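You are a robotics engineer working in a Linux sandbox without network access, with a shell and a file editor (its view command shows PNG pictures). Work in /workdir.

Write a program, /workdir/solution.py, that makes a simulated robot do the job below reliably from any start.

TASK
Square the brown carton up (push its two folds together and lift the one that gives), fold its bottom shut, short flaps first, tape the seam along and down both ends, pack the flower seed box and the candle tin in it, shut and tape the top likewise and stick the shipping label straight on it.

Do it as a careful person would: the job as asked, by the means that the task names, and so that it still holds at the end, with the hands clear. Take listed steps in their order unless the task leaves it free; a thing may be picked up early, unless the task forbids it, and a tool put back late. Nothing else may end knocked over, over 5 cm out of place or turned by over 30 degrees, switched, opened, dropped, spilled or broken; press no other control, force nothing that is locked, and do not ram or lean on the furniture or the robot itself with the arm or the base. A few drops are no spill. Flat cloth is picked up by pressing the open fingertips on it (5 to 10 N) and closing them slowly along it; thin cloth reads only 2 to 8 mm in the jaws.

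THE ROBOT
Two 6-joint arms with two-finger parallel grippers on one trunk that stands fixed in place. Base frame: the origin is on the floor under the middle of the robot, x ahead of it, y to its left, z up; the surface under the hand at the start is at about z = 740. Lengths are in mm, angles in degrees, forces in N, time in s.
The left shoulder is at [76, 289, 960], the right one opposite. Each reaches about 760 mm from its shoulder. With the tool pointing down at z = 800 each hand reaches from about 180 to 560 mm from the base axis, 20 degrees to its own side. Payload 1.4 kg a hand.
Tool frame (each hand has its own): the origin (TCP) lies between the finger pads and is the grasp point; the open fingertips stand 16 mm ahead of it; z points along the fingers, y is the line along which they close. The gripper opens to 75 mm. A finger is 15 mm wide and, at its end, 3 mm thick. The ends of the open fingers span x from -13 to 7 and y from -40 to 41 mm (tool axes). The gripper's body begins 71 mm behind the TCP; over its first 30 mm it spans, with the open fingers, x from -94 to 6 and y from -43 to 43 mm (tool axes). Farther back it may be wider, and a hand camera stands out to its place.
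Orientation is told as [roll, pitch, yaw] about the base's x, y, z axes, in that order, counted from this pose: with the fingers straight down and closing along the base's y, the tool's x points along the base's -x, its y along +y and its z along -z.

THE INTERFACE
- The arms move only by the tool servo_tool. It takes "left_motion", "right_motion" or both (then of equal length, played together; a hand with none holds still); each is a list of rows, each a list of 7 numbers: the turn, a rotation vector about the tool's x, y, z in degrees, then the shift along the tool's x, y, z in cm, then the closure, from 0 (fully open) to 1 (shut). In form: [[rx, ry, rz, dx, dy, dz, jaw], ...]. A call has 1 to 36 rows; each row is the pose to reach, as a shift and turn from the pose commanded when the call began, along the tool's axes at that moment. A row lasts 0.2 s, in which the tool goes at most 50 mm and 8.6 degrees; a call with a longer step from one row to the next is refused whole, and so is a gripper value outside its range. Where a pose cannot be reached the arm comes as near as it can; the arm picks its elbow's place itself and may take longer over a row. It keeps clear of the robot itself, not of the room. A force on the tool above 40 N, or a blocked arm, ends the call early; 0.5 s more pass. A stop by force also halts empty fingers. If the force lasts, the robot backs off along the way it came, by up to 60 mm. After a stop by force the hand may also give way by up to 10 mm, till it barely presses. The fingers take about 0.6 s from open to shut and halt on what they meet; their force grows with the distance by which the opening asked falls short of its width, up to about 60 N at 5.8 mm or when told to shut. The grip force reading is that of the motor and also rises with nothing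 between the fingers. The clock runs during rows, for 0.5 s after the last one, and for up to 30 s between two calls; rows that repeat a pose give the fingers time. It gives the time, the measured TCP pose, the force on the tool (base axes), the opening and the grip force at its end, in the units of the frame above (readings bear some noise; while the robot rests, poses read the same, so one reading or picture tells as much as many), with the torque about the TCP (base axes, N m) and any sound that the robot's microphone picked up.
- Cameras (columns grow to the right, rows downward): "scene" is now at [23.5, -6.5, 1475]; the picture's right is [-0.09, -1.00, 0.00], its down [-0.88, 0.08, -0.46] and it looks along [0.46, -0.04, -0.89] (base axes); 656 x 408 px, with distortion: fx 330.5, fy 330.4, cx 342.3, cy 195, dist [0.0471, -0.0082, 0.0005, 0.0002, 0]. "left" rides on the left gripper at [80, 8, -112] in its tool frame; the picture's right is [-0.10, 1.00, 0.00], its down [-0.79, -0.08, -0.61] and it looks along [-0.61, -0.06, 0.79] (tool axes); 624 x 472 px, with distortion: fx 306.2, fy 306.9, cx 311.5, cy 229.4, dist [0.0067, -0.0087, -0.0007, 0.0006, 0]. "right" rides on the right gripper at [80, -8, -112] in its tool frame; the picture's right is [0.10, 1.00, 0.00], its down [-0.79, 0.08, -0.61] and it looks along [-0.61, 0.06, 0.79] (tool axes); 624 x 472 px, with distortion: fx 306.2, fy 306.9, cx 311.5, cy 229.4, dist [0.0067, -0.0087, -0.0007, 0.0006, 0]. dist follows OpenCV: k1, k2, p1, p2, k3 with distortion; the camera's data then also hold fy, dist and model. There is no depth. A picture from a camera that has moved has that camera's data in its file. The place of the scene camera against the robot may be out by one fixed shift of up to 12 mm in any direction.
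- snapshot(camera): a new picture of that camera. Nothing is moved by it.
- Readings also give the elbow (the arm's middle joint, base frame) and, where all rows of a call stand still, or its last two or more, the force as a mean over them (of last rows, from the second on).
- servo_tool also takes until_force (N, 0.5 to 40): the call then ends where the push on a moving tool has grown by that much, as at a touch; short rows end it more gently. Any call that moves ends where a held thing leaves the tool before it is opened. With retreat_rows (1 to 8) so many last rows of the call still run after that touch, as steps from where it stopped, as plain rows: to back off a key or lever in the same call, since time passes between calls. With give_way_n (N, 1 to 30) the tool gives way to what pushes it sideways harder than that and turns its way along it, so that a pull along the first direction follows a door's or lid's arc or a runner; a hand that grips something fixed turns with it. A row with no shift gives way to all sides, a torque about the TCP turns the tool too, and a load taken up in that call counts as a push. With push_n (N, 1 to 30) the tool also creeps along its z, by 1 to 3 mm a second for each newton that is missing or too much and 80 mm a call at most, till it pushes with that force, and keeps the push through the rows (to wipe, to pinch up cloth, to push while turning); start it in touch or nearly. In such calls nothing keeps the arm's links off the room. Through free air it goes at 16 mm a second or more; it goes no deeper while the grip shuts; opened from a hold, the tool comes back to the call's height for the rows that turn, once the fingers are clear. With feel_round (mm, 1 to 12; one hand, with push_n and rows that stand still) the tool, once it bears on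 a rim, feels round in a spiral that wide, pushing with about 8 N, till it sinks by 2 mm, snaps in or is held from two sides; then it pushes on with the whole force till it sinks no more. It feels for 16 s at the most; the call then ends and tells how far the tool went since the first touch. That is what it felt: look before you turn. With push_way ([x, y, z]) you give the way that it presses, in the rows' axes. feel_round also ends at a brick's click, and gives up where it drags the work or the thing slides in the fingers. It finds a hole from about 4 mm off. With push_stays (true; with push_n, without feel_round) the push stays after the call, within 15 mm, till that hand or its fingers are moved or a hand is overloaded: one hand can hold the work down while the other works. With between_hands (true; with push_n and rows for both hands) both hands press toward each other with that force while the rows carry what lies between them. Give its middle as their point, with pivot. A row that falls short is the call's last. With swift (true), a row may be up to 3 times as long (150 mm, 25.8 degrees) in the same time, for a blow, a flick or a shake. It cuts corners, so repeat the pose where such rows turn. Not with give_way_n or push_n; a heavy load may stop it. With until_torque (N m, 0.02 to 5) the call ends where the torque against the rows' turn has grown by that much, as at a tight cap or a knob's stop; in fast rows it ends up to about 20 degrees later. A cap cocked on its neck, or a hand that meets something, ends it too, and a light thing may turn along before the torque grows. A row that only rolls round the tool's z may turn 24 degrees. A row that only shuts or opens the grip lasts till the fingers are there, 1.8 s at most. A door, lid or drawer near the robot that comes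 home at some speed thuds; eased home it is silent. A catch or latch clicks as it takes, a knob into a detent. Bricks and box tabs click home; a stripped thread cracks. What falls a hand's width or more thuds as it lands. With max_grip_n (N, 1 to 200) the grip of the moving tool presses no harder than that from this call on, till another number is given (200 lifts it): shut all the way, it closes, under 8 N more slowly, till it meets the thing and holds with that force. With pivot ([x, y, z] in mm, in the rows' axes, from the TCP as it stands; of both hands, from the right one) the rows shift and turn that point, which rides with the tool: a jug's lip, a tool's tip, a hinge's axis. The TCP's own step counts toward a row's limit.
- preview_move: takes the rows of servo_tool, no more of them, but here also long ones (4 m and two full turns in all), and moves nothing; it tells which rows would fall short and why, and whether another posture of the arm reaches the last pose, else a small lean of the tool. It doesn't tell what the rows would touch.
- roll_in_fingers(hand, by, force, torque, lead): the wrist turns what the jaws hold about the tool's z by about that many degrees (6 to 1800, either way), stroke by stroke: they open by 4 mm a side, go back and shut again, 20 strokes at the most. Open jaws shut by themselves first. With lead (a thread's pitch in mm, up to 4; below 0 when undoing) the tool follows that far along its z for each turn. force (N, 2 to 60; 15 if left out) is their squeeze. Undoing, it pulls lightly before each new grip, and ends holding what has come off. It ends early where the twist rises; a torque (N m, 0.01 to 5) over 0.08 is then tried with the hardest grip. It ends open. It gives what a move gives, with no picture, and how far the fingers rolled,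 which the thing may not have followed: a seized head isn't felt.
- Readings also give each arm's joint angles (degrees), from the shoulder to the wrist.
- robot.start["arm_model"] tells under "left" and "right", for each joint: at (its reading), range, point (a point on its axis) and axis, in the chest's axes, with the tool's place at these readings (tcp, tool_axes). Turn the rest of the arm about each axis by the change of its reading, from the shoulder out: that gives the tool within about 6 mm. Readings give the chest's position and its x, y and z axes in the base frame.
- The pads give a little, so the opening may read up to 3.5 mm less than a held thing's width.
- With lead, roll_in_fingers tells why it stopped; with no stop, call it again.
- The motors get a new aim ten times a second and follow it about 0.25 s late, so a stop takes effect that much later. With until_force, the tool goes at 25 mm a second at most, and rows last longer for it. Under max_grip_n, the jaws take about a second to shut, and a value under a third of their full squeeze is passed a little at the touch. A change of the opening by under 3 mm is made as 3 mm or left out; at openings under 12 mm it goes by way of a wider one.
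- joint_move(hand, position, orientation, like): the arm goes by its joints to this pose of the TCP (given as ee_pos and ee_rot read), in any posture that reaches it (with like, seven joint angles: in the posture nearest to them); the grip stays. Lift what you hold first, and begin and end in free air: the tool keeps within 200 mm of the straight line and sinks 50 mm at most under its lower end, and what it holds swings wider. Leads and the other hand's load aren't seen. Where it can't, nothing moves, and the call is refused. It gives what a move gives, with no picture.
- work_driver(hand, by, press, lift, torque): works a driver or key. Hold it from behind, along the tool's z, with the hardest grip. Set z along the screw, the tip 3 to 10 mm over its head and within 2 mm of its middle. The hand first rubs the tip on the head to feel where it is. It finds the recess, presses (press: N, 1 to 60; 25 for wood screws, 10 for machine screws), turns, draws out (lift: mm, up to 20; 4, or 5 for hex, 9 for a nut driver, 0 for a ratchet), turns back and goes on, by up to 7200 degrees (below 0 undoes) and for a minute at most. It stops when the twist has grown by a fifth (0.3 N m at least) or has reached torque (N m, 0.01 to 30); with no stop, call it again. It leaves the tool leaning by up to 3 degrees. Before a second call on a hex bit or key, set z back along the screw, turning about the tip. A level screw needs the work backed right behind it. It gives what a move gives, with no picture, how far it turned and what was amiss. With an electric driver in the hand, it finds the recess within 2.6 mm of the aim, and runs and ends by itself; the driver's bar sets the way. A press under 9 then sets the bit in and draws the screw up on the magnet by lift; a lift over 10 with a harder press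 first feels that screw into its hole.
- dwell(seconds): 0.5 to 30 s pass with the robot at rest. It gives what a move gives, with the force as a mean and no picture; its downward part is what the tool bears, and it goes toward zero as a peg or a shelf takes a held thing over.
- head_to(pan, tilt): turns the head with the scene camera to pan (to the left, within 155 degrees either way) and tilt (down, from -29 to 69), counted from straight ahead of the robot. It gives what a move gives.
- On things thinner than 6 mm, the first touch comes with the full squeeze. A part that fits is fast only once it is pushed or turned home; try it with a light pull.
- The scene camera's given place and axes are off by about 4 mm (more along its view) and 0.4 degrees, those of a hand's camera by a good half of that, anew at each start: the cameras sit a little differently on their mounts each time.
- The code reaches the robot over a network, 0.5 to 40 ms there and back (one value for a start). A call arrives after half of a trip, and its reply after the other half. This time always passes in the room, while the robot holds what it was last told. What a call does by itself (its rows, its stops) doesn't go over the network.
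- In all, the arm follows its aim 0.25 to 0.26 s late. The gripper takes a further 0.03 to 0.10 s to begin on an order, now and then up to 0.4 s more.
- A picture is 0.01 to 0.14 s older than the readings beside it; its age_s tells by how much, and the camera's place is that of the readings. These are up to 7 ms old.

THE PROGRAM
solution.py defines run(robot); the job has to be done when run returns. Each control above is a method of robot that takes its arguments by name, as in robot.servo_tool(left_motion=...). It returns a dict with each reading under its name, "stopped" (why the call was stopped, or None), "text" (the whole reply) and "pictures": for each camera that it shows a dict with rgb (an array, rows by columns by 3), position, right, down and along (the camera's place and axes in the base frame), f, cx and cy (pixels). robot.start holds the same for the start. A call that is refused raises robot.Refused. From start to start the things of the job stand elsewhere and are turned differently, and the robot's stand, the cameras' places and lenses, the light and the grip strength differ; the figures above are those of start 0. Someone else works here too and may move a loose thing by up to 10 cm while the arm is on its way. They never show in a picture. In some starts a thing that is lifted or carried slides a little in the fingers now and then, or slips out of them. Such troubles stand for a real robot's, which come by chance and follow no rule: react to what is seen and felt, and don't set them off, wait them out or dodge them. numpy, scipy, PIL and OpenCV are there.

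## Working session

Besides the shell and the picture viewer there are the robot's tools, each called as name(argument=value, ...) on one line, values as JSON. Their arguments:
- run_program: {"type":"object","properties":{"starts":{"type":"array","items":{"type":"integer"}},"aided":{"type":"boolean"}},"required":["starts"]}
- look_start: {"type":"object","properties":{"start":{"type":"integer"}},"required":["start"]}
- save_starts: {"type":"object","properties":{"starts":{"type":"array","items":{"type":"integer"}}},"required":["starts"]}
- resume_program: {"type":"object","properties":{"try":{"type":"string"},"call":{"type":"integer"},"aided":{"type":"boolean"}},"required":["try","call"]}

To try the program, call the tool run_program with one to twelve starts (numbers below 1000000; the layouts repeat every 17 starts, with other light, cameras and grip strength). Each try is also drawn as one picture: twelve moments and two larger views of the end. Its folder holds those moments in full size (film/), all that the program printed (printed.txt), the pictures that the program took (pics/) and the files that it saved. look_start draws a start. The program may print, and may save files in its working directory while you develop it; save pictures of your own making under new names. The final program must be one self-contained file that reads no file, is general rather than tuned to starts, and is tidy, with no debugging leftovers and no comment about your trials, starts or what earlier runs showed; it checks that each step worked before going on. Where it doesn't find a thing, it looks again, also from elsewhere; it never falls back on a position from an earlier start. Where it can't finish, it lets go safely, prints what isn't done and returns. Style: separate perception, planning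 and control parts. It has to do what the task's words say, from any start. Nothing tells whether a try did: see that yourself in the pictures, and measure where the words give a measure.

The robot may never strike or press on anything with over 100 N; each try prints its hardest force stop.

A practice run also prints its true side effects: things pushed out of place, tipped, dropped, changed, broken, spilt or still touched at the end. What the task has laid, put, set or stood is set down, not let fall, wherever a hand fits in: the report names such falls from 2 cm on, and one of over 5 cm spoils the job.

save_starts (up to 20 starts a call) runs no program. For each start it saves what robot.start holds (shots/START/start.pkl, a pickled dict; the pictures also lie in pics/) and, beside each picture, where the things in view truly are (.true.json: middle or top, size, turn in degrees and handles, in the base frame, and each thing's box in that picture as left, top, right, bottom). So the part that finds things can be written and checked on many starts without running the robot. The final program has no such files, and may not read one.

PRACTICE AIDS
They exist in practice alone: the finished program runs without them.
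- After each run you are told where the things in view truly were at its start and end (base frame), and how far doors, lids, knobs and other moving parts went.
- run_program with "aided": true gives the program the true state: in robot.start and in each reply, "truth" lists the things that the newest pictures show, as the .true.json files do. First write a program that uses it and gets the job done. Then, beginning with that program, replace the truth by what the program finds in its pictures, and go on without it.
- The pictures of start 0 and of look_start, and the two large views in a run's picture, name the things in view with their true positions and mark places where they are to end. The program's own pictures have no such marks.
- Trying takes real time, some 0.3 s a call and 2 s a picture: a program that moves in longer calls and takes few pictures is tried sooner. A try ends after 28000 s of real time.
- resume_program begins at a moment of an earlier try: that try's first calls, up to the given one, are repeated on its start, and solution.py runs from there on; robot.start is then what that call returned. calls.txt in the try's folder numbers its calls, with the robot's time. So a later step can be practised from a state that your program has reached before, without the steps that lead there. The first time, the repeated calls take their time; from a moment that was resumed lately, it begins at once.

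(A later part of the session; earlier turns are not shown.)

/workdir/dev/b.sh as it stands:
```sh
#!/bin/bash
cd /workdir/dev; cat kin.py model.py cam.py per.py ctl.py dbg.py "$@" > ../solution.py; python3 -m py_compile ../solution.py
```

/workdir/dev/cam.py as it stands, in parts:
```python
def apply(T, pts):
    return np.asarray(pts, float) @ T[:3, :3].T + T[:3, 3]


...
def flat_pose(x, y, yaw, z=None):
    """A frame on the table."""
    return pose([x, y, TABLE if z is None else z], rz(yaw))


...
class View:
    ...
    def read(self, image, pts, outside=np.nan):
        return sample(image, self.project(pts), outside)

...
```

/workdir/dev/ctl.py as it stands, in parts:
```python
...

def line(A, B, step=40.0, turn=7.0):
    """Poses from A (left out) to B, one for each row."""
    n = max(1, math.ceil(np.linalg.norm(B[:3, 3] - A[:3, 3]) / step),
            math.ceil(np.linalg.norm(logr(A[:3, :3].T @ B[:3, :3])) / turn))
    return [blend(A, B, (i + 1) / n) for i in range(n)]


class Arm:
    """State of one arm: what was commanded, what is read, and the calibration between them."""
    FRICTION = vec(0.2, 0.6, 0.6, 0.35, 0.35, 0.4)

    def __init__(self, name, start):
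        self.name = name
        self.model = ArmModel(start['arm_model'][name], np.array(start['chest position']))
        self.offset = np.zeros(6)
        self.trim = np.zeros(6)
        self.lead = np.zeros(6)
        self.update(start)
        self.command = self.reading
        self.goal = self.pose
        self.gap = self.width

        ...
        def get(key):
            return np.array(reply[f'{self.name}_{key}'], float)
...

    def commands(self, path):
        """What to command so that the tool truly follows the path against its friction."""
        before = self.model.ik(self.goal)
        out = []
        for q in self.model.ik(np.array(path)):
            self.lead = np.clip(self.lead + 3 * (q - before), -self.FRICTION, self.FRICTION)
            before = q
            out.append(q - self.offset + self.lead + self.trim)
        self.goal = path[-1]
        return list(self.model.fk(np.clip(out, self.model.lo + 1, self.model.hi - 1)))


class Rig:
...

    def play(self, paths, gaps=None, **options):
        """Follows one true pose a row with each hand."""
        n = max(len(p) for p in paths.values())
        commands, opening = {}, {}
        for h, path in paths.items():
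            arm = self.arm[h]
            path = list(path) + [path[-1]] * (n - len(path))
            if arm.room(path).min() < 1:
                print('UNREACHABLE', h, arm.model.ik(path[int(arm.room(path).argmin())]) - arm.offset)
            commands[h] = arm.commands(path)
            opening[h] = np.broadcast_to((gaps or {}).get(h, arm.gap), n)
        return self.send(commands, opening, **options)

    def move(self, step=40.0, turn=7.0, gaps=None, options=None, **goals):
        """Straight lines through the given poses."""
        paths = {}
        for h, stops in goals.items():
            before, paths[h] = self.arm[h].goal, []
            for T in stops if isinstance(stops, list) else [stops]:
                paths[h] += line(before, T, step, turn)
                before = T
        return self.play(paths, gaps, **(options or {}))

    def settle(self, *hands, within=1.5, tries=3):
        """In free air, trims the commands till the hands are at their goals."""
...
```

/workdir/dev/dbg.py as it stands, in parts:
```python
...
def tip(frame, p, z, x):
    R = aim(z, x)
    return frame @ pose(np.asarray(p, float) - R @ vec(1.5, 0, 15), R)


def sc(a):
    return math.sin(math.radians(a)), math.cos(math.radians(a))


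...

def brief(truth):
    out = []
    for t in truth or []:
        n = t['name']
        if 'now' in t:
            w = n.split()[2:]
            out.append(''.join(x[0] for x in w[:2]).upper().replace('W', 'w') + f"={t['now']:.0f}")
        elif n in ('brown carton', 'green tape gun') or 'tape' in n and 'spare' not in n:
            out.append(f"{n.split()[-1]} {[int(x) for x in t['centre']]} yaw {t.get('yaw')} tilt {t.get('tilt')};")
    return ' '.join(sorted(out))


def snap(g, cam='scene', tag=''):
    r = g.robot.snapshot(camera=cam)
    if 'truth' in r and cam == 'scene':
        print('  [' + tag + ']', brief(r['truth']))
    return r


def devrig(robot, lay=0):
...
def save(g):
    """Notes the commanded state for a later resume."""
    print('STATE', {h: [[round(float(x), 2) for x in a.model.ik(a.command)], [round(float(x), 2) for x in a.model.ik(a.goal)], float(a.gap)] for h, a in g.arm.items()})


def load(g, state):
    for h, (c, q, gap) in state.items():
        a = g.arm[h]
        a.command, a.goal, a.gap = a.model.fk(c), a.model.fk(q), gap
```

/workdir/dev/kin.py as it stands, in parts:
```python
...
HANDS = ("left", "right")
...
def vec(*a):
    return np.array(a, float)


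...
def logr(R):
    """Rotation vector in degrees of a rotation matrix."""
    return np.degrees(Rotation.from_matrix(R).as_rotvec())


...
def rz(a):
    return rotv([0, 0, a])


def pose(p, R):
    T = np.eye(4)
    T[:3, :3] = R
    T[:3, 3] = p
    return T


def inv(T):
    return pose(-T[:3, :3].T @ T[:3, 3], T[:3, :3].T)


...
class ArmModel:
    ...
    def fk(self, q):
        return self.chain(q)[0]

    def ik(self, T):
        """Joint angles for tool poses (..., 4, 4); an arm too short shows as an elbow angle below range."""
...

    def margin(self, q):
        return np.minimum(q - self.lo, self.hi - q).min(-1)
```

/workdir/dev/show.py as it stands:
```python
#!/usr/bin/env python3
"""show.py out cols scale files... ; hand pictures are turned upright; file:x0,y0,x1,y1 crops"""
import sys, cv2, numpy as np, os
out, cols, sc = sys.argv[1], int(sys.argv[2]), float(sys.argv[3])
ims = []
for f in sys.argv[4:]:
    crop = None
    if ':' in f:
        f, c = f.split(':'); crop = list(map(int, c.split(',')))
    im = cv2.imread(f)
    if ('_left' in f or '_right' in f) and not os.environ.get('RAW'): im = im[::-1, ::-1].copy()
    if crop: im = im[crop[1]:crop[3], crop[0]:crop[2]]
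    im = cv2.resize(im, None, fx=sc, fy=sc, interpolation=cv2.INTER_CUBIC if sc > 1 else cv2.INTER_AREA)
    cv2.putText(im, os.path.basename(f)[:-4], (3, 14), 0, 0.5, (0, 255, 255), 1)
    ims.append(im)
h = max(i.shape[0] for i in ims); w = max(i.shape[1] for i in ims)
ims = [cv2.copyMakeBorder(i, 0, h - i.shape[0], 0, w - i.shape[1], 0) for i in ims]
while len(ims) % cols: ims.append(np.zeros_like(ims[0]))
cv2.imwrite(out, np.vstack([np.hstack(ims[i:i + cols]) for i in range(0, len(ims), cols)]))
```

View /workdir/runs/009_start15/film.png

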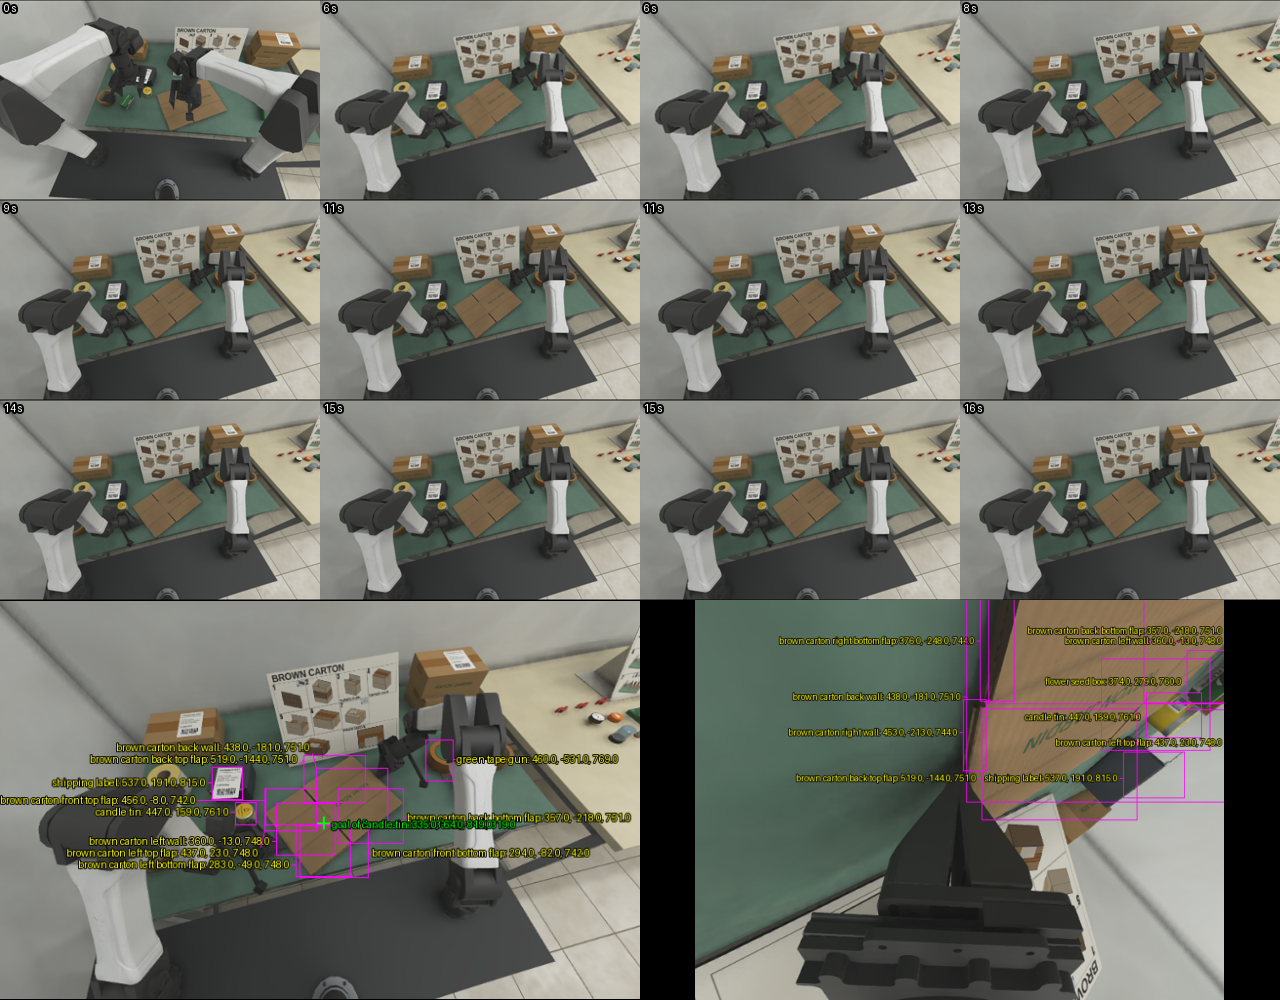

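```bash
cd /workdir; python3 - <<'E'
import json,glob
f=sorted(glob.glob('shots/15/pics/*scene*.true.json')+glob.glob('shots/15/*scene*.true.json')+glob.glob('pics/*15*scene*.true.json'))
print(f)
d=json.load(open(f[0]))
for t in (d if isinstance(d,list) else d.get('things',d)):
    if 'carton' in t['name'] or 'gun' in t['name'] or 'label' in t['name'] or 'tin' in t['name']: print({k:v for k,v in t.items() if k!='box'})
E
cat runs/008_start15/printed.txt | cut -c1-170 | head -40; ls runs/008_start15/pics runs/009_start15/pics
```

```text
['shots/15/pics/000_scene.true.json']
{'name': 'brown carton', 'centre': [369.0, -47.0, 742.0], 'size': [220.0, 101.0, 4.0], 'yaw': -66.0, 'tilt': 0, 'foot_top_z': [740.0, 743.0]}
{'name': 'brown carton inside', 'top': [329.0, -65.0, 818.0], 'size': [208.0, 138.0], 'yaw': -66.0}
{'name': 'candle tin', 'centre': [447.0, 159.0, 761.0], 'size': [55.0, 55.0, 42.0], 'yaw': -176.0, 'tilt': 0, 'foot_top_z': [740.0, 782.0]}
{'name': 'shipping label', 'centre': [537.0, 191.0, 815.0], 'size': [76.0, 114.0, 0.0], 'yaw': -100.0, 'tilt': 0, 'foot_top_z': [814.0, 816.0]}
{'name': 'brown carton left bottom flap', 'centre': [277.0, -50.0, 748.0], 'handles': [[260.0, -84.0, 749.0]], 'moves': 'turns', 'axis': [0.41, -0.91, 0.03], 'pivot': [312.0, -34.0, 748.0], 'now': 0.0, 'shut_open': [90.0, 0.0]}
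{'name': 'brown carton front bottom flap', 'centre': [288.0, -84.0, 742.0], 'handles': [[247.0, -63.0, 742.0]], 'moves': 'turns', 'axis': [-0.41, 0.91, 0.0], 'pivot': [323.0, -68.0, 742.0], 'now': 0.0, 'shut_open': [90.0, 0.0]}
{'name': 'brown carton left wall', 'centre': [355.0, -15.0, 748.0], 'moves': 'turns', 'axis': [-0.91, -0.41, 0.0], 'pivot': [386.0, -83.0, 749.0], 'now': 2.0, 'shut_open': [90.0, 0.0]}
{'name': 'brown carton left top flap', 'centre': [432.0, 20.0, 748.0], 'handles': [[459.0, 32.0, 748.0]], 'moves': 'turns', 'axis': [-0.41, 0.91, -0.03], 'pivot': [397.0, 4.0, 748.0], 'now': 0.0, 'shut_open': [90.0, 0.0]}
{'name': 'brown carton back bottom flap', 'centre': [350.0, -220.0, 751.0], 'handles': [[338.0, -265.0, 751.0]], 'moves': 'turns', 'axis': [0.41, -0.91, 0.0], 'pivot': [385.0, -204.0, 751.0], 'now': 0.0, 'shut_open': [90.0, 0.0]}
{'name': 'brown carton front top flap', 'centre': [450.0, -10.0, 742.0], 'handles': [[477.0, 2.0, 742.0]], 'moves': 'turns', 'axis': [0.41, -0.91, 0.0], 'pivot': [415.0, -26.0, 742.0], 'now': 0.0, 'shut_open': [90.0, 0.0]}
{'name': 'brown carton back wall', 'centre': [431.0, -183.0, 751.0], 'moves': 'turns', 'axis': [-0.91, -0.41, 0.0], 'pivot': [477.0, -284.0, 749.0], 'now': 178.0, 'shut_open': [90.0, 0.0]}
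{'name': 'brown carton back top flap', 'centre': [512.0, -147.0, 751.0], 'handles': [[539.0, -134.0, 751.0]], 'moves': 'turns', 'axis': [-0.41, 0.91, 0.0], 'pivot': [477.0, -162.0, 751.0], 'now': 0.0, 'shut_open': [90.0, 0.0]}
{'name': 'label feeder', 'centre': [563.0, 186.0, 777.0], 'size': [120.0, 118.0, 75.0], 'yaw': -100.0, 'tilt': 0, 'foot_top_z': [740.0, 815.0]}
UNREACHABLE right [ -6.7  82.2   6.5 112.1  65.  -38.6]
 t=7 l [314.7  80.5 771. ] err [ 0.4 -1.2  0.4] [-0.1 -0.4 -0.3] F [-0.4  0.6  0.6] w 0.0
 t=7 r [ 541.9 -317.   749. ] err [ 50.3  -7.8 -23.3] [ -2.3 -15.2   0.2] F [-0.4  0.   0.5] w 0.0
UNREACHABLE right [ -6.6  89.2  10.8 100.7  64.9 -38.5]
 t=8 l [317.7  76.8 751.8] err [ 1.4 -0.3  4.2] [-0.5 -0.4 -0.1] F [-1.7  3.6  5.7] w 0.0
 t=8 r [ 541.2 -315.2  748. ] err [ 51.7 -10.5  -1.3] [ -2.2 -14.8  -0.2] F [ 0.7 -1.2  6.4] w 0.0
UNREACHABLE right [ -5.8  90.   13.1  97.2  64.7 -37.6]
 t=10 l [322.1  71.3 751.6] err [-0.4  7.8  3. ] [-0.5  1.2  1.2] F [-3.7 12.4 13.6] w 0.0
 t=10 r [ 498.3 -295.7  749.3] err [14.1 -2.9 -2. ] [-0.2 -4.  -0.4] F [ 4.5 -0.5  0.3] w 0.0
  [] BB=0 BT=0 Bw=178 FB=0 FT=0 LB=0 LT=0 Lw=2 carton [369, -47, 742] yaw -66.0 tilt 0; gun [460, -531, 769] yaw -11.0 tilt 0;
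UNREACHABLE right [ -4.7  81.7  29.8  88.3  64.3 -36.5]
 t=11 l [323.4  69.1 751.9] err [0.9 5.7 3.3] [-0.3  0.7  1.1] F [-1.7  7.9  7.4] w 0.0
 t=11 r [ 484.  -289.2  749.4] err [ 4.  -5.5 -2.9] [-0.2 -1.4 -0.4] F [ 3.1 -2.7  0.2] w 0.0
  [] BB=0 BT=0 Bw=178 FB=0 FT=0 LB=0 LT=0 Lw=2 carton [369, -46, 742] yaw -66.0 tilt 0; gun [460, -531, 769] yaw -11.0 tilt 0;
UNREACHABLE right [ -3.7  75.5  36.8  87.   64.  -35.4]
10 t=12 l [323.4  69.1 751.9] err [0.9 5.7 3.3] [-0.3  0.7  1.1] F [-2.6  9.   8.3] w 0.0
10 t=12 r [ 483.8 -288.3  767.8] err [ 4.8 -7.  -8. ] [-0.7 -1.6 -0. ] F [ 0.1 -1.8 -0.2] w 0.0
  [] BB=0 BT=0 Bw=178 FB=0 FT=0 LB=0 LT=0 Lw=2 carton [369, -46, 747] yaw -66.0 tilt 3; gun [460, -531, 769] yaw -11.0 tilt 0;
UNREACHABLE right [ -2.7  69.9  39.9  88.9  63.6 -34.3]
25 t=14 l [323.4  69.1 751.9] err [0.9 5.7 3.3] [-0.3  0.7  1.1] F [-2.6  9.5  9.1] w 0.0
25 t=14 r [ 487.4 -283.4  799.7] err [ 12.7 -11.5 -11.5] [-1.4 -3.4  0.1] F [ 5.  -3.2 -1.4] w 0.0
  [] BB=0 BT=0 Bw=178 FB=0 FT=-0 LB=0 LT=0 Lw=2 carton [370, -45, 757] yaw -65.0 tilt 8; gun [460, -531, 769] yaw -11.0 tilt 0;
UNREACHABLE right [  0.1  61.6  46.8  88.8  62.7 -31.2]
45 t=16 l [323.4  69.1 751.9] err [0.9 5.7 3.3] [-0.3  0.7  1.1] F [-3.  10.   9.4] w 0.0
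45 t=16 r [ 486.6 -273.1  840.1] err [ 23.2 -26.  -11.8] [-3.4 -6.3 -0. ] F [ 3.2 -6.2  0.6] w 0.0
  [] BB=0 BT=0 Bw=178 FB=0 FT=-0 LB=0 LT=0 Lw=2 carton [370, -42, 768] yaw -65.0 tilt 14; gun [460, -531, 769] yaw -11.0 tilt 0;
UNREACHABLE right [  0.8  60.1  48.6  88.   62.5 -30.4]
70 t=18 l [323.4  69.2 751.8] err [0.9 5.8 3.2] [-0.2  0.8  1.1] F [-3.3 11.5 12.8] w 0.0
70 t=18 r [ 484.5 -256.7  879. ] err [ 42.4 -56.8  -4. ] [ -8.2 -12.3  -0.4] F [  7.4 -13.5   4.3] w 0.0
  [] BB=0 BT=0 Bw=178 FB=0 FT=-0 LB=0 LT=0 Lw=2 carton [370, -38, 780] yaw -64.0 tilt 20; gun [460, -531, 769] yaw -11.0 tilt 0;
90 t=20 l [322.4  70.3 751.4] err [-0.1  6.8  2.8] [-0.4  1.3  1.1] F [-4.3 16.5 14.5] w 0.0
90 t=20 r [ 501.1 -236.2  894.8] err [ 78.5 -79.1   2.5] [-11.5 -20.7  -1.3] F [ 12.3 -18.7   8.9] w 0.0
  [] BB=0 BT=0 Bw=178 FB=0 FT=-0 LB=0 LT=0 Lw=2 carton [375, -33, 785] yaw -60.0 tilt 23; gun [460, -531, 769] yaw -11.0 tilt 0;
UNREACHABLE right [ -1.8  68.   25.1 105.1  63.3 -33.3]
  [released] BB=-1 BT=-1 Bw=178 FB=1 FT=0 LB=-0 LT=0 Lw=2 carton [377, -44, 742] yaw -61.0 tilt 0; gun [460, -531, 769] yaw -11.0 tilt 0;
  [later] BB=-1 BT=-1 Bw=178 FB=1 FT=0 LB=-0 LT=0 Lw=2 carton [379, -46, 742] yaw -62.0 tilt 0; gun [460, -531, 769] yaw -11.0 tilt 0;
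UNREACHABLE right [ -1.   64.5  32.  101.3  63.1 -32.4]
105 t=32 l [324.2  66.2 751.7] err [1.7 2.7 3.1] [-0.4  0.5  0.7] F [-1.7  3.9  5.5] w 0.0
105 t=32 r [ 406.5 -124.8  886.3] err [-1.3 -0.3 -2. ] [ 0.   0.5 -0.2] F [2.3 0.5 0.1] w 0.0
  [] BB=-1 BT=-1 Bw=178 FB=1 FT=0 LB=-0 LT=0 Lw=2 carton [379, -46, 742] yaw -62.0 tilt 0;
runs/008_start15/pics:
000_left.json
000_left.png
000_right.json
000_right.png
000_scene.json
000_scene.png
009_scene.json
009_scene.png
011_scene.json
011_scene.png
013_scene.json
013_scene.png
015_scene.json
015_scene.png
017_scene.json
017_scene.png
019_scene.json
019_scene.png
021_scene.json
021_scene.png
023_scene.json
023_scene.png
025_scene.json
025_scene.png
029_scene.json
029_scene.png
031_scene.json
031_scene.png
033_scene.json
033_scene.png

runs/009_start15/pics:
000_left.json
000_left.png
000_right.json
000_right.png
000_scene.json
000_scene.png
007_scene.json
007_scene.png
009_scene.json
009_scene.png
011_scene.json
011_scene.png
013_scene.json
013_scene.png
015_scene.json
015_scene.png
017_scene.json
017_scene.png
018_left.json
018_left.png
019_right.json
019_right.png
```

```bash
cd /workdir; python3 dev/show.py tmp/a.png 2 1.0 runs/009_start15/pics/018_left.png runs/009_start15/pics/019_right.png; python3 dev/show.py tmp/b.png 2 3.5 runs/009_start15/pics/018_left.png:220,160,400,300 runs/009_start15/pics/019_right.png:220,160,400,300; python3 - <<'E'
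import cv2,numpy as np
a=cv2.imread('/workdir/tmp/a.png');b=cv2.imread('/workdir/tmp/b.png')
cv2.imwrite('/workdir/tmp/a.png',np.vstack([a,b[:,:a.shape[1]]]))
E
```

```text
(no output)
```

View /workdir/tmp/a.png

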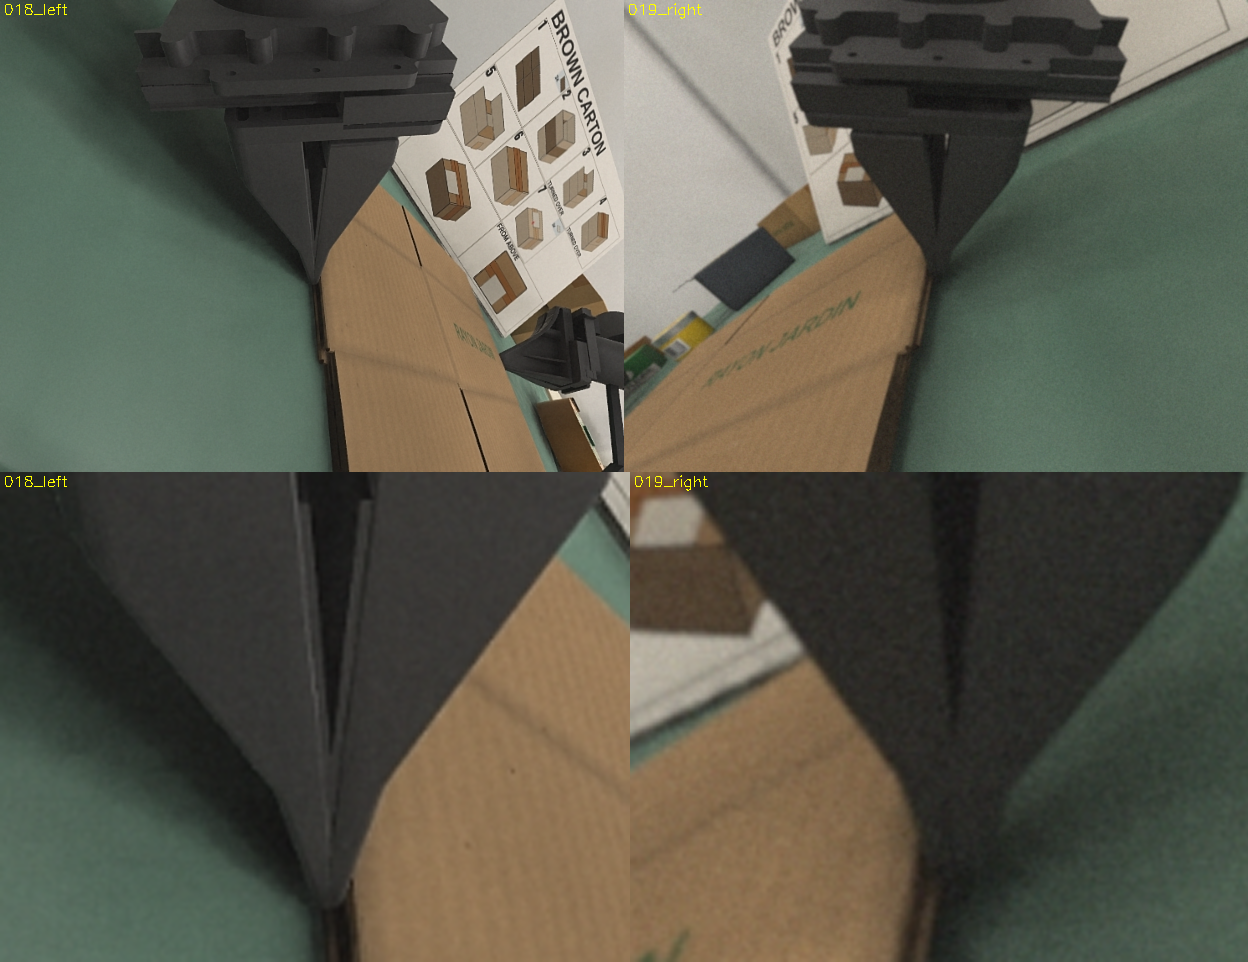

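```bash
cd /workdir; python3 - <<'E'
import re
s=open('dev/kin.py').read()
s=s.replace('''    def margin(self, q):''','''    def torques(self, q, force, at=(0, 0, 0)):
        """Joint torques (N m) that make a point of the tool push with this force."""
        T = self.fk(q + np.vstack([np.zeros(6), 0.01 * np.eye(6)]))
        p = T[:, :3, 3] + T[:, :3, :3] @ np.asarray(at, float)
        return (p[1:] - p[0]) @ np.asarray(force, float) / (10 * math.radians(1))

    def margin(self, q):''')
open('dev/kin.py','w').write(s)
s=open('dev/ctl.py').read()
s=s.replace('''    FRICTION = vec(0.2, 0.6, 0.6, 0.35, 0.35, 0.4)
''','''    FRICTION = vec(0.2, 0.6, 0.6, 0.35, 0.35, 0.4)
    STIFFNESS = np.radians(vec(80, 80, 80, 10, 10, 10))
''')
s=s.replace('''        self.lead = np.zeros(6)
        self.update''','''        self.lead = np.zeros(6)
        self.push = np.zeros(3)
        self.update''')
s=s.replace('''    def commands(self, path):
        """What to command so that the tool truly follows the path against its friction."""
        before = self.model.ik(self.goal)
        out = []
        for q in self.model.ik(np.array(path)):
            self.lead = np.clip(self.lead + 3 * (q - before), -self.FRICTION, self.FRICTION)
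            before = q
            out.append(q - self.offset + self.lead + self.trim)
        self.goal = path[-1]''','''    def commands(self, path, push):
        """What to command so that the tool truly follows the path, against its friction and a growing push."""
        before = self.model.ik(self.goal)
        out = []
        for q, force in zip(self.model.ik(np.array(path)), np.linspace(self.push, push, len(path) + 1)[1:]):
            self.lead = np.clip(self.lead + 3 * (q - before), -self.FRICTION, self.FRICTION)
            before = q
            out.append(q - self.offset + self.lead + self.trim + self.model.torques(q, force, (0, 0, 14)) / self.STIFFNESS)
        self.goal, self.push = path[-1], np.array(push, float)''')
s=s.replace("def play(self, paths, gaps=None, **options):","def play(self, paths, gaps=None, push=None, **options):")
s=s.replace("commands[h] = arm.commands(path)","commands[h] = arm.commands(path, (push or {}).get(h, arm.push))")
s=s.replace("def move(self, step=40.0, turn=7.0, gaps=None, options=None, **goals):","def move(self, step=40.0, turn=7.0, gaps=None, options=None, push=None, rows=0, **goals):")
s=s.replace("paths[h] += line(before, T, step, turn)","paths[h] += line(before, T, step, turn, rows)")
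s=s.replace("return self.play(paths, gaps, **(options or {}))","return self.play(paths, gaps, push, **(options or {}))")
s=s.replace("def line(A, B, step=40.0, turn=7.0):","def line(A, B, step=40.0, turn=7.0, rows=0):").replace("n = max(1, math.ceil(np.linalg.norm(B[:3, 3]","n = max(1, rows, math.ceil(np.linalg.norm(B[:3, 3]")
open('dev/ctl.py','w').write(s)
E
cat > dev/exp6.py <<'E'
def run(robot):
    g = devrig(robot, 15)
    C = flat_pose(370, -47, -65.6)
    U = C[:3, 0]; Z = vec(0, 0, 1)
    robot.head_to(pan=-14, tilt=58)
    def L(u, z, t=38): s, c = sc(t); return tip(C, (u, 0, z), (s, 0, -c), (0, -1, 0))
    def R(u, z, t=38): s, c = sc(t); return tip(C, (u, 0, z), rz(-20) @ (-s, 0, -c), (0, -1, 0))
    def tips(tag):
        print(tag, *[(h[0], apply(inv(C) @ g.arm[h].pose, vec(1.5, 0, 15)), logr(g.arm[h].pose[:3,:3] @ g.arm[h].goal[:3,:3].T), g.arm[h].force @ C[:3,:3]) for h in HANDS])
        LOG.append([(a.model.ik(a.command), a.model.ik(a.reading), a.force, a.torque) for a in g.arm.values()])
    LOG = []
    g.move(left=[L(-130, 100), L(-130, 20)], right=[R(280, 100), R(280, 20)], gaps=dict(left=0, right=0))
    g.settle(*HANDS)
    g.move(left=L(-122, -2), right=R(275, -2), step=5); tips('table')
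    z = apply(inv(C) @ g.right.pose, vec(1.5, 0, 15))[2]
    zl = apply(inv(C) @ g.left.pose, vec(1.5, 0, 15))[2]
    g.move(left=L(-115, zl), right=R(272, z + 5.5), step=3); g.settle('right', within=0.7); tips('up')
    g.move(left=L(-113, zl), right=R(263, z + 5.5), step=2); tips('touch')
    for H in (5, 10, 15, 20, 25, 30, 35):
        g.move(left=L(-113, zl), right=R(263, z + 5.5 + (0 if H < 10 else 12)), rows=6, push=dict(left=H * U - 5 * Z, right=-H * U)); tips(str(H))
        r = snap(g)
        if any(t.get('now', 0) > 10 and 'left wall' in t['name'] for t in r['truth']): break
    snap(g, 'left'); snap(g, 'right')
    pickle.dump(LOG, open('log.pkl', 'wb'))
E
dev/b.sh exp6.py
```

```text
(no output)
```

run_program(starts=[15], aided=true)

```text
start 15: the program ran to its end; ended at 22 s after 23 calls; force stops 0; side effects: wo carton is still touched; wo carton right is still touched; wo carton left is still touched; picture: runs/010_start15/film.png
truly, at the start (base frame, mm): brown carton middle [369.0, -47.0, 742.0], turned -66.0 degrees; flower seed box middle [374.0, 279.0, 760.0], turned -20.0 degrees; brown carton inside top [329.0, -65.0, 818.0], turned -66.0 degrees; candle tin middle [447.0, 159.0, 761.0], turned -176.0 degrees; shipping label middle [537.0, 191.0, 815.0], turned -100.0 degrees; brown carton left bottom flap middle [277.0, -50.0, 748.0], turned to 0.0 degrees (shut 90.0, open 0.0); brown carton front bottom flap middle [288.0, -84.0, 742.0], turned to 0.0 degrees (shut 90.0, open 0.0); brown carton left wall middle [355.0, -15.0, 748.0], turned to 2.0 degrees (shut 90.0, open 0.0); brown carton left top flap middle [432.0, 20.0, 748.0], turned to 0.0 degrees (shut 90.0, open 0.0); brown carton back bottom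 flap middle [350.0, -220.0, 751.0], turned to 0.0 degrees (shut 90.0, open 0.0); brown carton front top flap middle [450.0, -10.0, 742.0], turned to 0.0 degrees (shut 90.0, open 0.0); brown carton back wall middle [431.0, -183.0, 751.0], turned to 178.0 degrees (shut 90.0, open 0.0); brown carton back top flap middle [512.0, -147.0, 751.0], turned to 0.0 degrees (shut 90.0, open 0.0); spare tape roll middle [385.0, 405.0, 764.0], turned -90.0 degrees; label feeder middle [563.0, 186.0, 777.0], turned -100.0 degrees; spare printer roll middle [605.0, 375.0, 780.0], turned -90.0 degrees
truly, at the end (base frame, mm): brown carton middle [370.0, -49.0, 742.0], turned -66.0 degrees; flower seed box middle [374.0, 279.0, 760.0], turned -20.0 degrees; brown carton inside top [329.0, -67.0, 818.0], turned -66.0 degrees; candle tin middle [447.0, 159.0, 761.0], turned -176.0 degrees; shipping label middle [537.0, 191.0, 815.0], turned -100.0 degrees; brown carton left wall middle [355.0, -15.0, 759.0], turned to 10.3 degrees (shut 90.0, open 0.0); brown carton right wall middle [445.0, -217.0, 755.0], turned to 10.3 degrees (shut 90.0, open 0.0); brown carton left top flap middle [433.0, 19.0, 759.0], turned to -0.0 degrees (shut 90.0, open 0.0); brown carton right bottom flap middle [367.0, -251.0, 755.0], turned to -0.0 degrees (shut 90.0, open 0.0); brown carton back wall middle [430.0, -183.0, 772.0], turned to 169.7 degrees (shut 90.0, open 0.0); brown carton left bottom flap middle [277.0, -50.0, 759.0], turned to -0.0 degrees (shut 90.0, open 0.0); brown carton front top flap middle [451.0, -12.0, 742.0], turned to 0.0 degrees (shut 90.0, open 0.0); brown carton back bottom flap middle [349.0, -220.0, 772.0], turned to -0.0 degrees (shut 90.0, open 0.0); brown carton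 back top flap middle [511.0, -147.0, 772.0], turned to -0.0 degrees (shut 90.0, open 0.0); brown carton front bottom flap middle [289.0, -85.0, 742.0], turned to 0.0 degrees (shut 90.0, open 0.0); green tape gun middle [460.0, -531.0, 769.0], turned -11.0 degrees
truly, parts that move: brown carton left bottom flap turns from 90 (shut) to 0 (open) degrees: 0 at the start, 0 to 0 on the way, -0 at the end; brown carton front bottom flap turns from 90 (shut) to 0 (open) degrees: 0 at the start, 0 to 0 on the way, 0 at the end; brown carton left wall turns from 90 (shut) to 0 (open) degrees: 2 at the start, 2 to 10.3 on the way, 10.3 at the end; brown carton left top flap turns from 90 (shut) to 0 (open) degrees: 0 at the start, 0 to 0 on the way, -0 at the end; brown carton back bottom flap turns from 90 (shut) to 0 (open) degrees: 0 at the start, 0 to 0 on the way, -0 at the end; brown carton front top flap turns from 90 (shut) to 0 (open) degrees: 0 at the start, 0 to 0 on the way, 0 at the end; brown carton back wall turns from 90 (shut) to 0 (open) degrees: 178 at the start, 169.7 to 178 on the way, 169.7 at the end; brown carton back top flap turns from 90 (shut) to 0 (open) degrees: 0 at the start, 0 to 0 on the way, -0 at the end
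table ('l', array([-121.2,    1.4,    1.1]), array([-0.1, -0. ,  0.1]), array([-4.4,  0.1,  6.5])) ('r', array([275.3,  -1.8,  -2.1]), array([-0.2,  0.2, -0. ]), array([0.2, 0.6, 1.6]))
up ('l', array([-113.3,    2.2,    4. ]), array([-0. , -0.1, -0. ]), array([-0.3,  0.1, -0.8])) ('r', array([273.7,   3.8,   3.9]), array([-0.2, -0.8, -0.2]), array([ 0.6,  0.6, -0.4]))
touch ('l', array([-111.9,    1.5,    2.7]), array([-0. , -0.1,  0.1]), array([-0.8, -0.6,  0.9])) ('r', array([263.2,  -1.8,  -0.8]), array([-0.2,  0.5, -0.2]), array([-0.5,  0.2, -1. ]))
5 ('l', array([-111.6,    1.7,    2.3]), array([0.1, 0.2, 0.3]), array([-4.6, -0.2,  4.8])) ('r', array([261.6,  -2. ,   1.4]), array([0.1, 0.4, 0.2]), array([ 3.5, -2.5,  0.8]))
  [] BB=0 BT=0 Bw=178 FB=0 FT=0 LB=0 LT=0 Lw=2 carton [370, -48, 742] yaw -66.0 tilt 0; gun [460, -531, 769] yaw -11.0 tilt 0;
10 ('l', array([-110.6,    1.9,    3.1]), array([-0.1,  0.1,  0.3]), array([-12.1,  -0.8,   6.3])) ('r', array([259.7,  -1.2,  11.6]), array([0.4, 0.7, 0. ]), array([10.4,  1.1, -0.5]))
  [] BB=0 BT=0 Bw=178 FB=0 FT=0 LB=0 LT=0 Lw=2 carton [370, -48, 745] yaw -66.0 tilt 2; gun [460, -531, 769] yaw -11.0 tilt 0;
15 ('l', array([-109.6,    2.6,    3.8]), array([-0.3, -0.1,  0.3]), array([-15.3,  -0.5,   6. ])) ('r', array([257.6,  -1.3,  17.5]), array([0.6, 1. , 0.1]), array([13.6, -0.7,  0.3]))
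  [] BB=0 BT=0 Bw=178 FB=0 FT=0 LB=0 LT=0 Lw=2 carton [370, -48, 747] yaw -66.0 tilt 3; gun [460, -531, 769] yaw -11.0 tilt 0;
20 ('l', array([-108.8,    3.1,    4.4]), array([-0.5, -0.3,  0.3]), array([-18.7,   1.2,   6.5])) ('r', array([256. ,  -0.8,  18.6]), array([0.8, 0.9, 0.2]), array([19.5,  0.8,  0. ]))
  [] BB=0 BT=0 Bw=177 FB=0 FT=0 LB=0 LT=0 Lw=3 carton [370, -48, 747] yaw -66.0 tilt 3; gun [460, -531, 769] yaw -11.0 tilt 0;
25 ('l', array([-107.6,    3.6,    5.1]), array([-0.5, -0.6,  0.3]), array([-24. ,   0.9,   4. ])) ('r', array([253.2,  -1.9,  22.6]), array([1.3, 1.2, 0.2]), array([24.4,  0.9,  1. ]))
  [] BB=-0 BT=-0 Bw=170 FB=0 FT=0 LB=-0 LT=-0 Lw=10 carton [370, -49, 742] yaw -66.0 tilt 0; gun [460, -531, 769] yaw -11.0 tilt 0;
```

```bash
cd /workdir
cat > dev/exp7.py <<'E'
def run(robot):
    g = devrig(robot, 15)
    C = flat_pose(370, -47, -65.6)
    U = C[:3, 0]; Z = vec(0, 0, 1)
    robot.head_to(pan=-14, tilt=58)
    def L(u, z, t=38): s, c = sc(t); return tip(C, (u, 0, z), (s, 0, -c), (0, -1, 0))
    def R(u, z, t=38): s, c = sc(t); return tip(C, (u, 0, z), rz(-20) @ (-s, 0, -c), (0, -1, 0))
    def arc(a, r=150, out=3, t=38): s, c = sc(a); return R(110 + r * c + out * s, 3.5 + r * s - out * c, t)
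    def tips(tag):
        print(tag, *[f"{h[0]} {apply(inv(C) @ g.arm[h].pose, vec(1.5, 0, 15))} F{g.arm[h].force @ C[:3,:3]}" for h in HANDS], end='')
        return snap(g)
    g.move(left=[L(-130, 100), L(-130, 20), L(-120, 1)], right=[R(280, 100), R(280, 20), R(272, 1)], gaps=dict(left=0, right=0))
    g.move(left=L(-113, 1), right=R(263, 1), step=3, push=dict(left=3 * U - 5 * Z, right=-3 * U))
    g.move(left=L(-113, 1), right=R(263, 15), rows=6, push=dict(left=15 * U - 5 * Z, right=-15 * U)); tips('15')
    g.move(left=L(-113, 1), right=R(262, 20), rows=6, push=dict(left=28 * U - 5 * Z, right=-28 * U)); tips('28')
    for a, H in ((15, 14), (25, 8), (35, 5), (45, 4)):
        g.move(left=L(-113, 1), right=arc(a, 153, 4), rows=4, push=dict(left=H * U - 5 * Z, right=-H * U)); tips(f'a{a}')
    g.move(left=L(-113, 1, 55), right=arc(45, 165, 10), rows=4, push=dict(left=-5 * Z, right=0 * U)); tips('free')
    robot.dwell(seconds=2); tips('later')
    save(g)
    snap(g, 'left'); snap(g, 'right')
E
dev/b.sh exp7.py
```

```text
(no output)
```

run_program(starts=[15], aided=true)

```text
start 15: the program ran to its end; ended at 19 s after 21 calls; force stops 0; side effects: wo carton is still touched; wo carton right is still touched; picture: runs/011_start15/film.png
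truly, at the start (base frame, mm): brown carton middle [369.0, -47.0, 742.0], turned -66.0 degrees; flower seed box middle [374.0, 279.0, 760.0], turned -20.0 degrees; brown carton inside top [329.0, -65.0, 818.0], turned -66.0 degrees; candle tin middle [447.0, 159.0, 761.0], turned -176.0 degrees; shipping label middle [537.0, 191.0, 815.0], turned -100.0 degrees; brown carton left bottom flap middle [277.0, -50.0, 748.0], turned to 0.0 degrees (shut 90.0, open 0.0); brown carton front bottom flap middle [288.0, -84.0, 742.0], turned to 0.0 degrees (shut 90.0, open 0.0); brown carton left wall middle [355.0, -15.0, 748.0], turned to 2.0 degrees (shut 90.0, open 0.0); brown carton left top flap middle [432.0, 20.0, 748.0], turned to 0.0 degrees (shut 90.0, open 0.0); brown carton back bottom flap middle [350.0, -220.0, 751.0], turned to 0.0 degrees (shut 90.0, open 0.0); brown carton front top flap middle [450.0, -10.0, 742.0], turned to 0.0 degrees (shut 90.0, open 0.0); brown carton back wall middle [431.0, -183.0, 751.0], turned to 178.0 degrees (shut 90.0, open 0.0); brown carton back top flap middle [512.0, -147.0, 751.0], turned to 0.0 degrees (shut 90.0, open 0.0); spare tape roll middle [385.0, 405.0, 764.0], turned -90.0 degrees; label feeder middle [563.0, 186.0, 777.0], turned -100.0 degrees; spare printer roll middle [605.0, 375.0, 780.0], turned -90.0 degrees
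truly, at the end (base frame, mm): brown carton middle [370.0, -38.0, 775.0], turned -66.0 degrees; flower seed box middle [374.0, 279.0, 760.0], turned -20.0 degrees; brown carton inside top [320.0, -35.0, 848.0], turned -66.0 degrees; candle tin middle [447.0, 159.0, 761.0], turned -176.0 degrees; shipping label middle [537.0, 191.0, 815.0], turned -100.0 degrees; brown carton left wall middle [355.0, -6.0, 770.0], turned to 2.0 degrees (shut 90.0, open 0.0); brown carton right wall middle [441.0, -199.0, 833.0], turned to 2.0 degrees (shut 90.0, open 0.0); brown carton left bottom flap middle [278.0, -40.0, 770.0], turned to 0.0 degrees (shut 90.0, open 0.0); brown carton right bottom flap middle [363.0, -233.0, 833.0], turned to -0.0 degrees (shut 90.0, open 0.0); brown carton back wall middle [427.0, -166.0, 829.0], turned to 178.0 degrees (shut 90.0, open 0.0); brown carton left top flap middle [433.0, 29.0, 770.0], turned to 0.0 degrees (shut 90.0, open 0.0); brown carton front bottom flap middle [289.0, -74.0, 775.0], turned to 0.0 degrees (shut 90.0, open 0.0); brown carton back bottom flap middle [345.0, -202.0, 829.0], turned to 0.0 degrees (shut 90.0, open 0.0); brown carton front top flap middle [451.0, -2.0, 775.0], turned to 0.0 degrees (shut 90.0, open 0.0); brown carton back top flap middle [508.0, -130.0, 829.0], turned to 0.0 degrees (shut 90.0, open 0.0); leaflet middle [709.0, -204.0, 873.0], turned -88.0 degrees
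truly, parts that move: brown carton left bottom flap turns from 90 (shut) to 0 (open) degrees: 0 at the start, 0 to 0 on the way, 0 at the end; brown carton front bottom flap turns from 90 (shut) to 0 (open) degrees: 0 at the start, 0 to 0 on the way, 0 at the end; brown carton left wall turns from 90 (shut) to 0 (open) degrees: 2 at the start, 2 to 2 on the way, 2 at the end; brown carton left top flap turns from 90 (shut) to 0 (open) degrees: 0 at the start, 0 to 0 on the way, 0 at the end; brown carton back bottom flap turns from 90 (shut) to 0 (open) degrees: 0 at the start, 0 to 0 on the way, 0 at the end; brown carton front top flap turns from 90 (shut) to 0 (open) degrees: 0 at the start, 0 to 0 on the way, 0 at the end; brown carton back wall turns from 90 (shut) to 0 (open) degrees: 178 at the start, 178 to 178 on the way, 178 at the end; brown carton back top flap turns from 90 (shut) to 0 (open) degrees: 0 at the start, 0 to 0 on the way, 0 at the end
15 l [-116.8    1.1    2.2] F[-21.7   0.4  11.8] r [250.8  -3.4  18.5] F[13.   0.8 -0.8]  [] BB=0 BT=0 Bw=178 FB=0 FT=0 LB=0 LT=0 Lw=2 carton [368, -42, 747] yaw -66.0 tilt 3; gun [460, -531, 769] yaw -11.0 tilt 0;
28 l [-111.9    1.     3.7] F[-30.3   0.    8.4] r [247.   -2.7  29.1] F[28.   0.   1.4]  [] BB=0 BT=0 Bw=178 FB=0 FT=0 LB=0 LT=0 Lw=2 carton [371, -42, 750] yaw -66.0 tilt 4; gun [460, -531, 769] yaw -11.0 tilt 0;
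a15 l [-114.5   -0.4    1.7] F[-17.9   1.   11. ] r [251.5  -2.7  39.1] F[13.9 -0.1  0. ]  [] BB=0 BT=0 Bw=178 FB=0 FT=0 LB=0 LT=0 Lw=2 carton [371, -42, 754] yaw -66.0 tilt 6; gun [460, -531, 769] yaw -11.0 tilt 0;
a25 l [-115.8   -1.     1.4] F[-12.6   1.7  10.8] r [249.8  -2.4  64.7] F[9.4 0.2 0.2]  [] BB=0 BT=0 Bw=178 FB=0 FT=0 LB=0 LT=0 Lw=2 carton [370, -42, 761] yaw -66.0 tilt 10; gun [460, -531, 769] yaw -11.0 tilt 0;
a35 l [-116.3   -0.9    0.9] F[-10.4   0.1  11.2] r [245.8   1.4  87.5] F[9.7 3.  1.1]  [] BB=0 BT=0 Bw=178 FB=0 FT=0 LB=0 LT=0 Lw=2 carton [371, -40, 768] yaw -66.0 tilt 14; gun [460, -531, 769] yaw -11.0 tilt 0;
a45 l [-116.6   -1.1    0.7] F[-9.  -0.1 11.9] r [239.    2.1 108.3] F[ 8.2 -1.   1.6]  [] BB=0 BT=0 Bw=178 FB=0 FT=0 LB=0 LT=0 Lw=2 carton [370, -38, 774] yaw -66.0 tilt 17; gun [460, -531, 769] yaw -11.0 tilt 0;
free l [-117.8   -1.8    0.7] F[-5.   0.8  8.4] r [241.3  -0.6 108.8] F[ 0.3 -0.9 -0.4]  [] BB=0 BT=0 Bw=178 FB=0 FT=0 LB=0 LT=0 Lw=2 carton [370, -38, 775] yaw -66.0 tilt 17; gun [460, -531, 769] yaw -11.0 tilt 0;
later l [-117.8   -1.8    0.7] F[-5.   0.8  8.4] r [241.3  -0.6 108.8] F[ 0.3 -0.9 -0.4]  [] BB=0 BT=0 Bw=178 FB=0 FT=0 LB=0 LT=0 Lw=2 carton [370, -38, 775] yaw -66.0 tilt 17; gun [460, -531, 769] yaw -11.0 tilt 0;
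STATE {'left': [[21.41, 45.6, 149.76, -55.19, 58.49, 60.98], [20.31, 44.18, 148.9, -58.22, 54.4, 59.91], 0.0], 'right': [[-5.41, 50.96, 63.18, 75.05, 56.86, -31.12], [-7.21, 51.16, 63.78, 74.0, 52.91, -30.62], 0.0]}
```

```bash
cd /workdir; python3 - <<'E'
s=open('dev/dbg.py').read()
s=s.replace('''        if 'now' in t:
            w = n.split()[2:]
            out.append(''.join(x[0] for x in w[:2]).upper().replace('W', 'w') + f"={t['now']:.0f}")
        elif n in ('brown carton', 'green tape gun') or 'tape' in n and 'spare' not in n:
            out.append(f"{n.split()[-1]} {[int(x) for x in t['centre']]} yaw {t.get('yaw')} tilt {t.get('tilt')};")
    return ' '.join(sorted(out))''','''        if 'now' in t:
            w = n.split()[2:]
            k = ''.join(x[0] for x in w[:2]).upper().replace('W', 'w')
            if k == 'Bw': k, t = 'Lw', dict(now=180 - t['now'])
            if k == 'Rw': k = 'Lw'
            if abs(t['now']) > 1.5 and not any(o.startswith(k + '=') for o in out): out.append(k + f"={t['now']:.0f}")
        elif n in SHOW:
            out.append(f"{n.split()[-1]} {[int(x) for x in t['centre']]} y{t.get('yaw'):.0f} t{t.get('tilt')};")
    return ' '.join(sorted(out))''')
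s=s.replace("def brief(","SHOW = {'brown carton'}\n\n\ndef brief(")
open('dev/dbg.py','w').write(s)
E
cat > dev/exp7.py <<'E'
def run(robot):
    g = devrig(robot, 15)
    C = flat_pose(370, -47, -65.6)
    U = C[:3, 0]; Z = vec(0, 0, 1)
    robot.head_to(pan=-14, tilt=58)
    def L(u, z, t=18): s, c = sc(t); return tip(C, (u, 0, z), (s, 0, -c), (0, -1, 0))
    def R(u, z, t=18): s, c = sc(t); return tip(C, (u, 0, z), rz(-20) @ (-s, 0, -c), (0, -1, 0))
    def arc(a, r=150, out=3, t=38): s, c = sc(a); return R(110 + r * c + out * s, 3.5 + r * s - out * c, t)
    def tips(tag):
        print(tag, *[f"{h[0]} {apply(inv(C) @ g.arm[h].pose, vec(1.5, 0, 15))} F{g.arm[h].force @ C[:3,:3]}" for h in HANDS], end='')
        r = snap(g)
        return [t['now'] for t in r['truth'] if 'left wall' in t['name']][0]
    g.move(left=[L(-130, 100), L(-130, 20), L(-120, 1)], right=[R(280, 100), R(280, 20), R(272, 1)], gaps=dict(left=0, right=0))
    g.move(left=L(-114, 1), right=R(266, 1), step=3, push=dict(left=3 * U - 3 * Z, right=-3 * U)); tips('3')
    for H in (8, 12, 16, 20, 24, 28):
        g.move(left=L(-114, 1), right=R(266, 15), rows=4, push=dict(left=H * U - 5 * Z, right=-H * U))
        if tips(str(H)) > 5: break
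    else: return
    for a, H in ((15, 14), (25, 8), (35, 5), (45, 4)):
        g.move(left=L(-114, 1), right=arc(a, 150, 6, 18 + a / 2), rows=4, push=dict(left=H * U - 5 * Z, right=-H * U)); tips(f'a{a}')
    g.move(left=L(-113, 1, 55), right=arc(45, 145, 25, 40), rows=4, push=dict(left=-5 * Z, right=0 * U)); tips('free')
    robot.dwell(seconds=2); tips('later')
    save(g)
    snap(g, 'left'); snap(g, 'right')
E
dev/b.sh exp7.py
```

```text
(no output)
```

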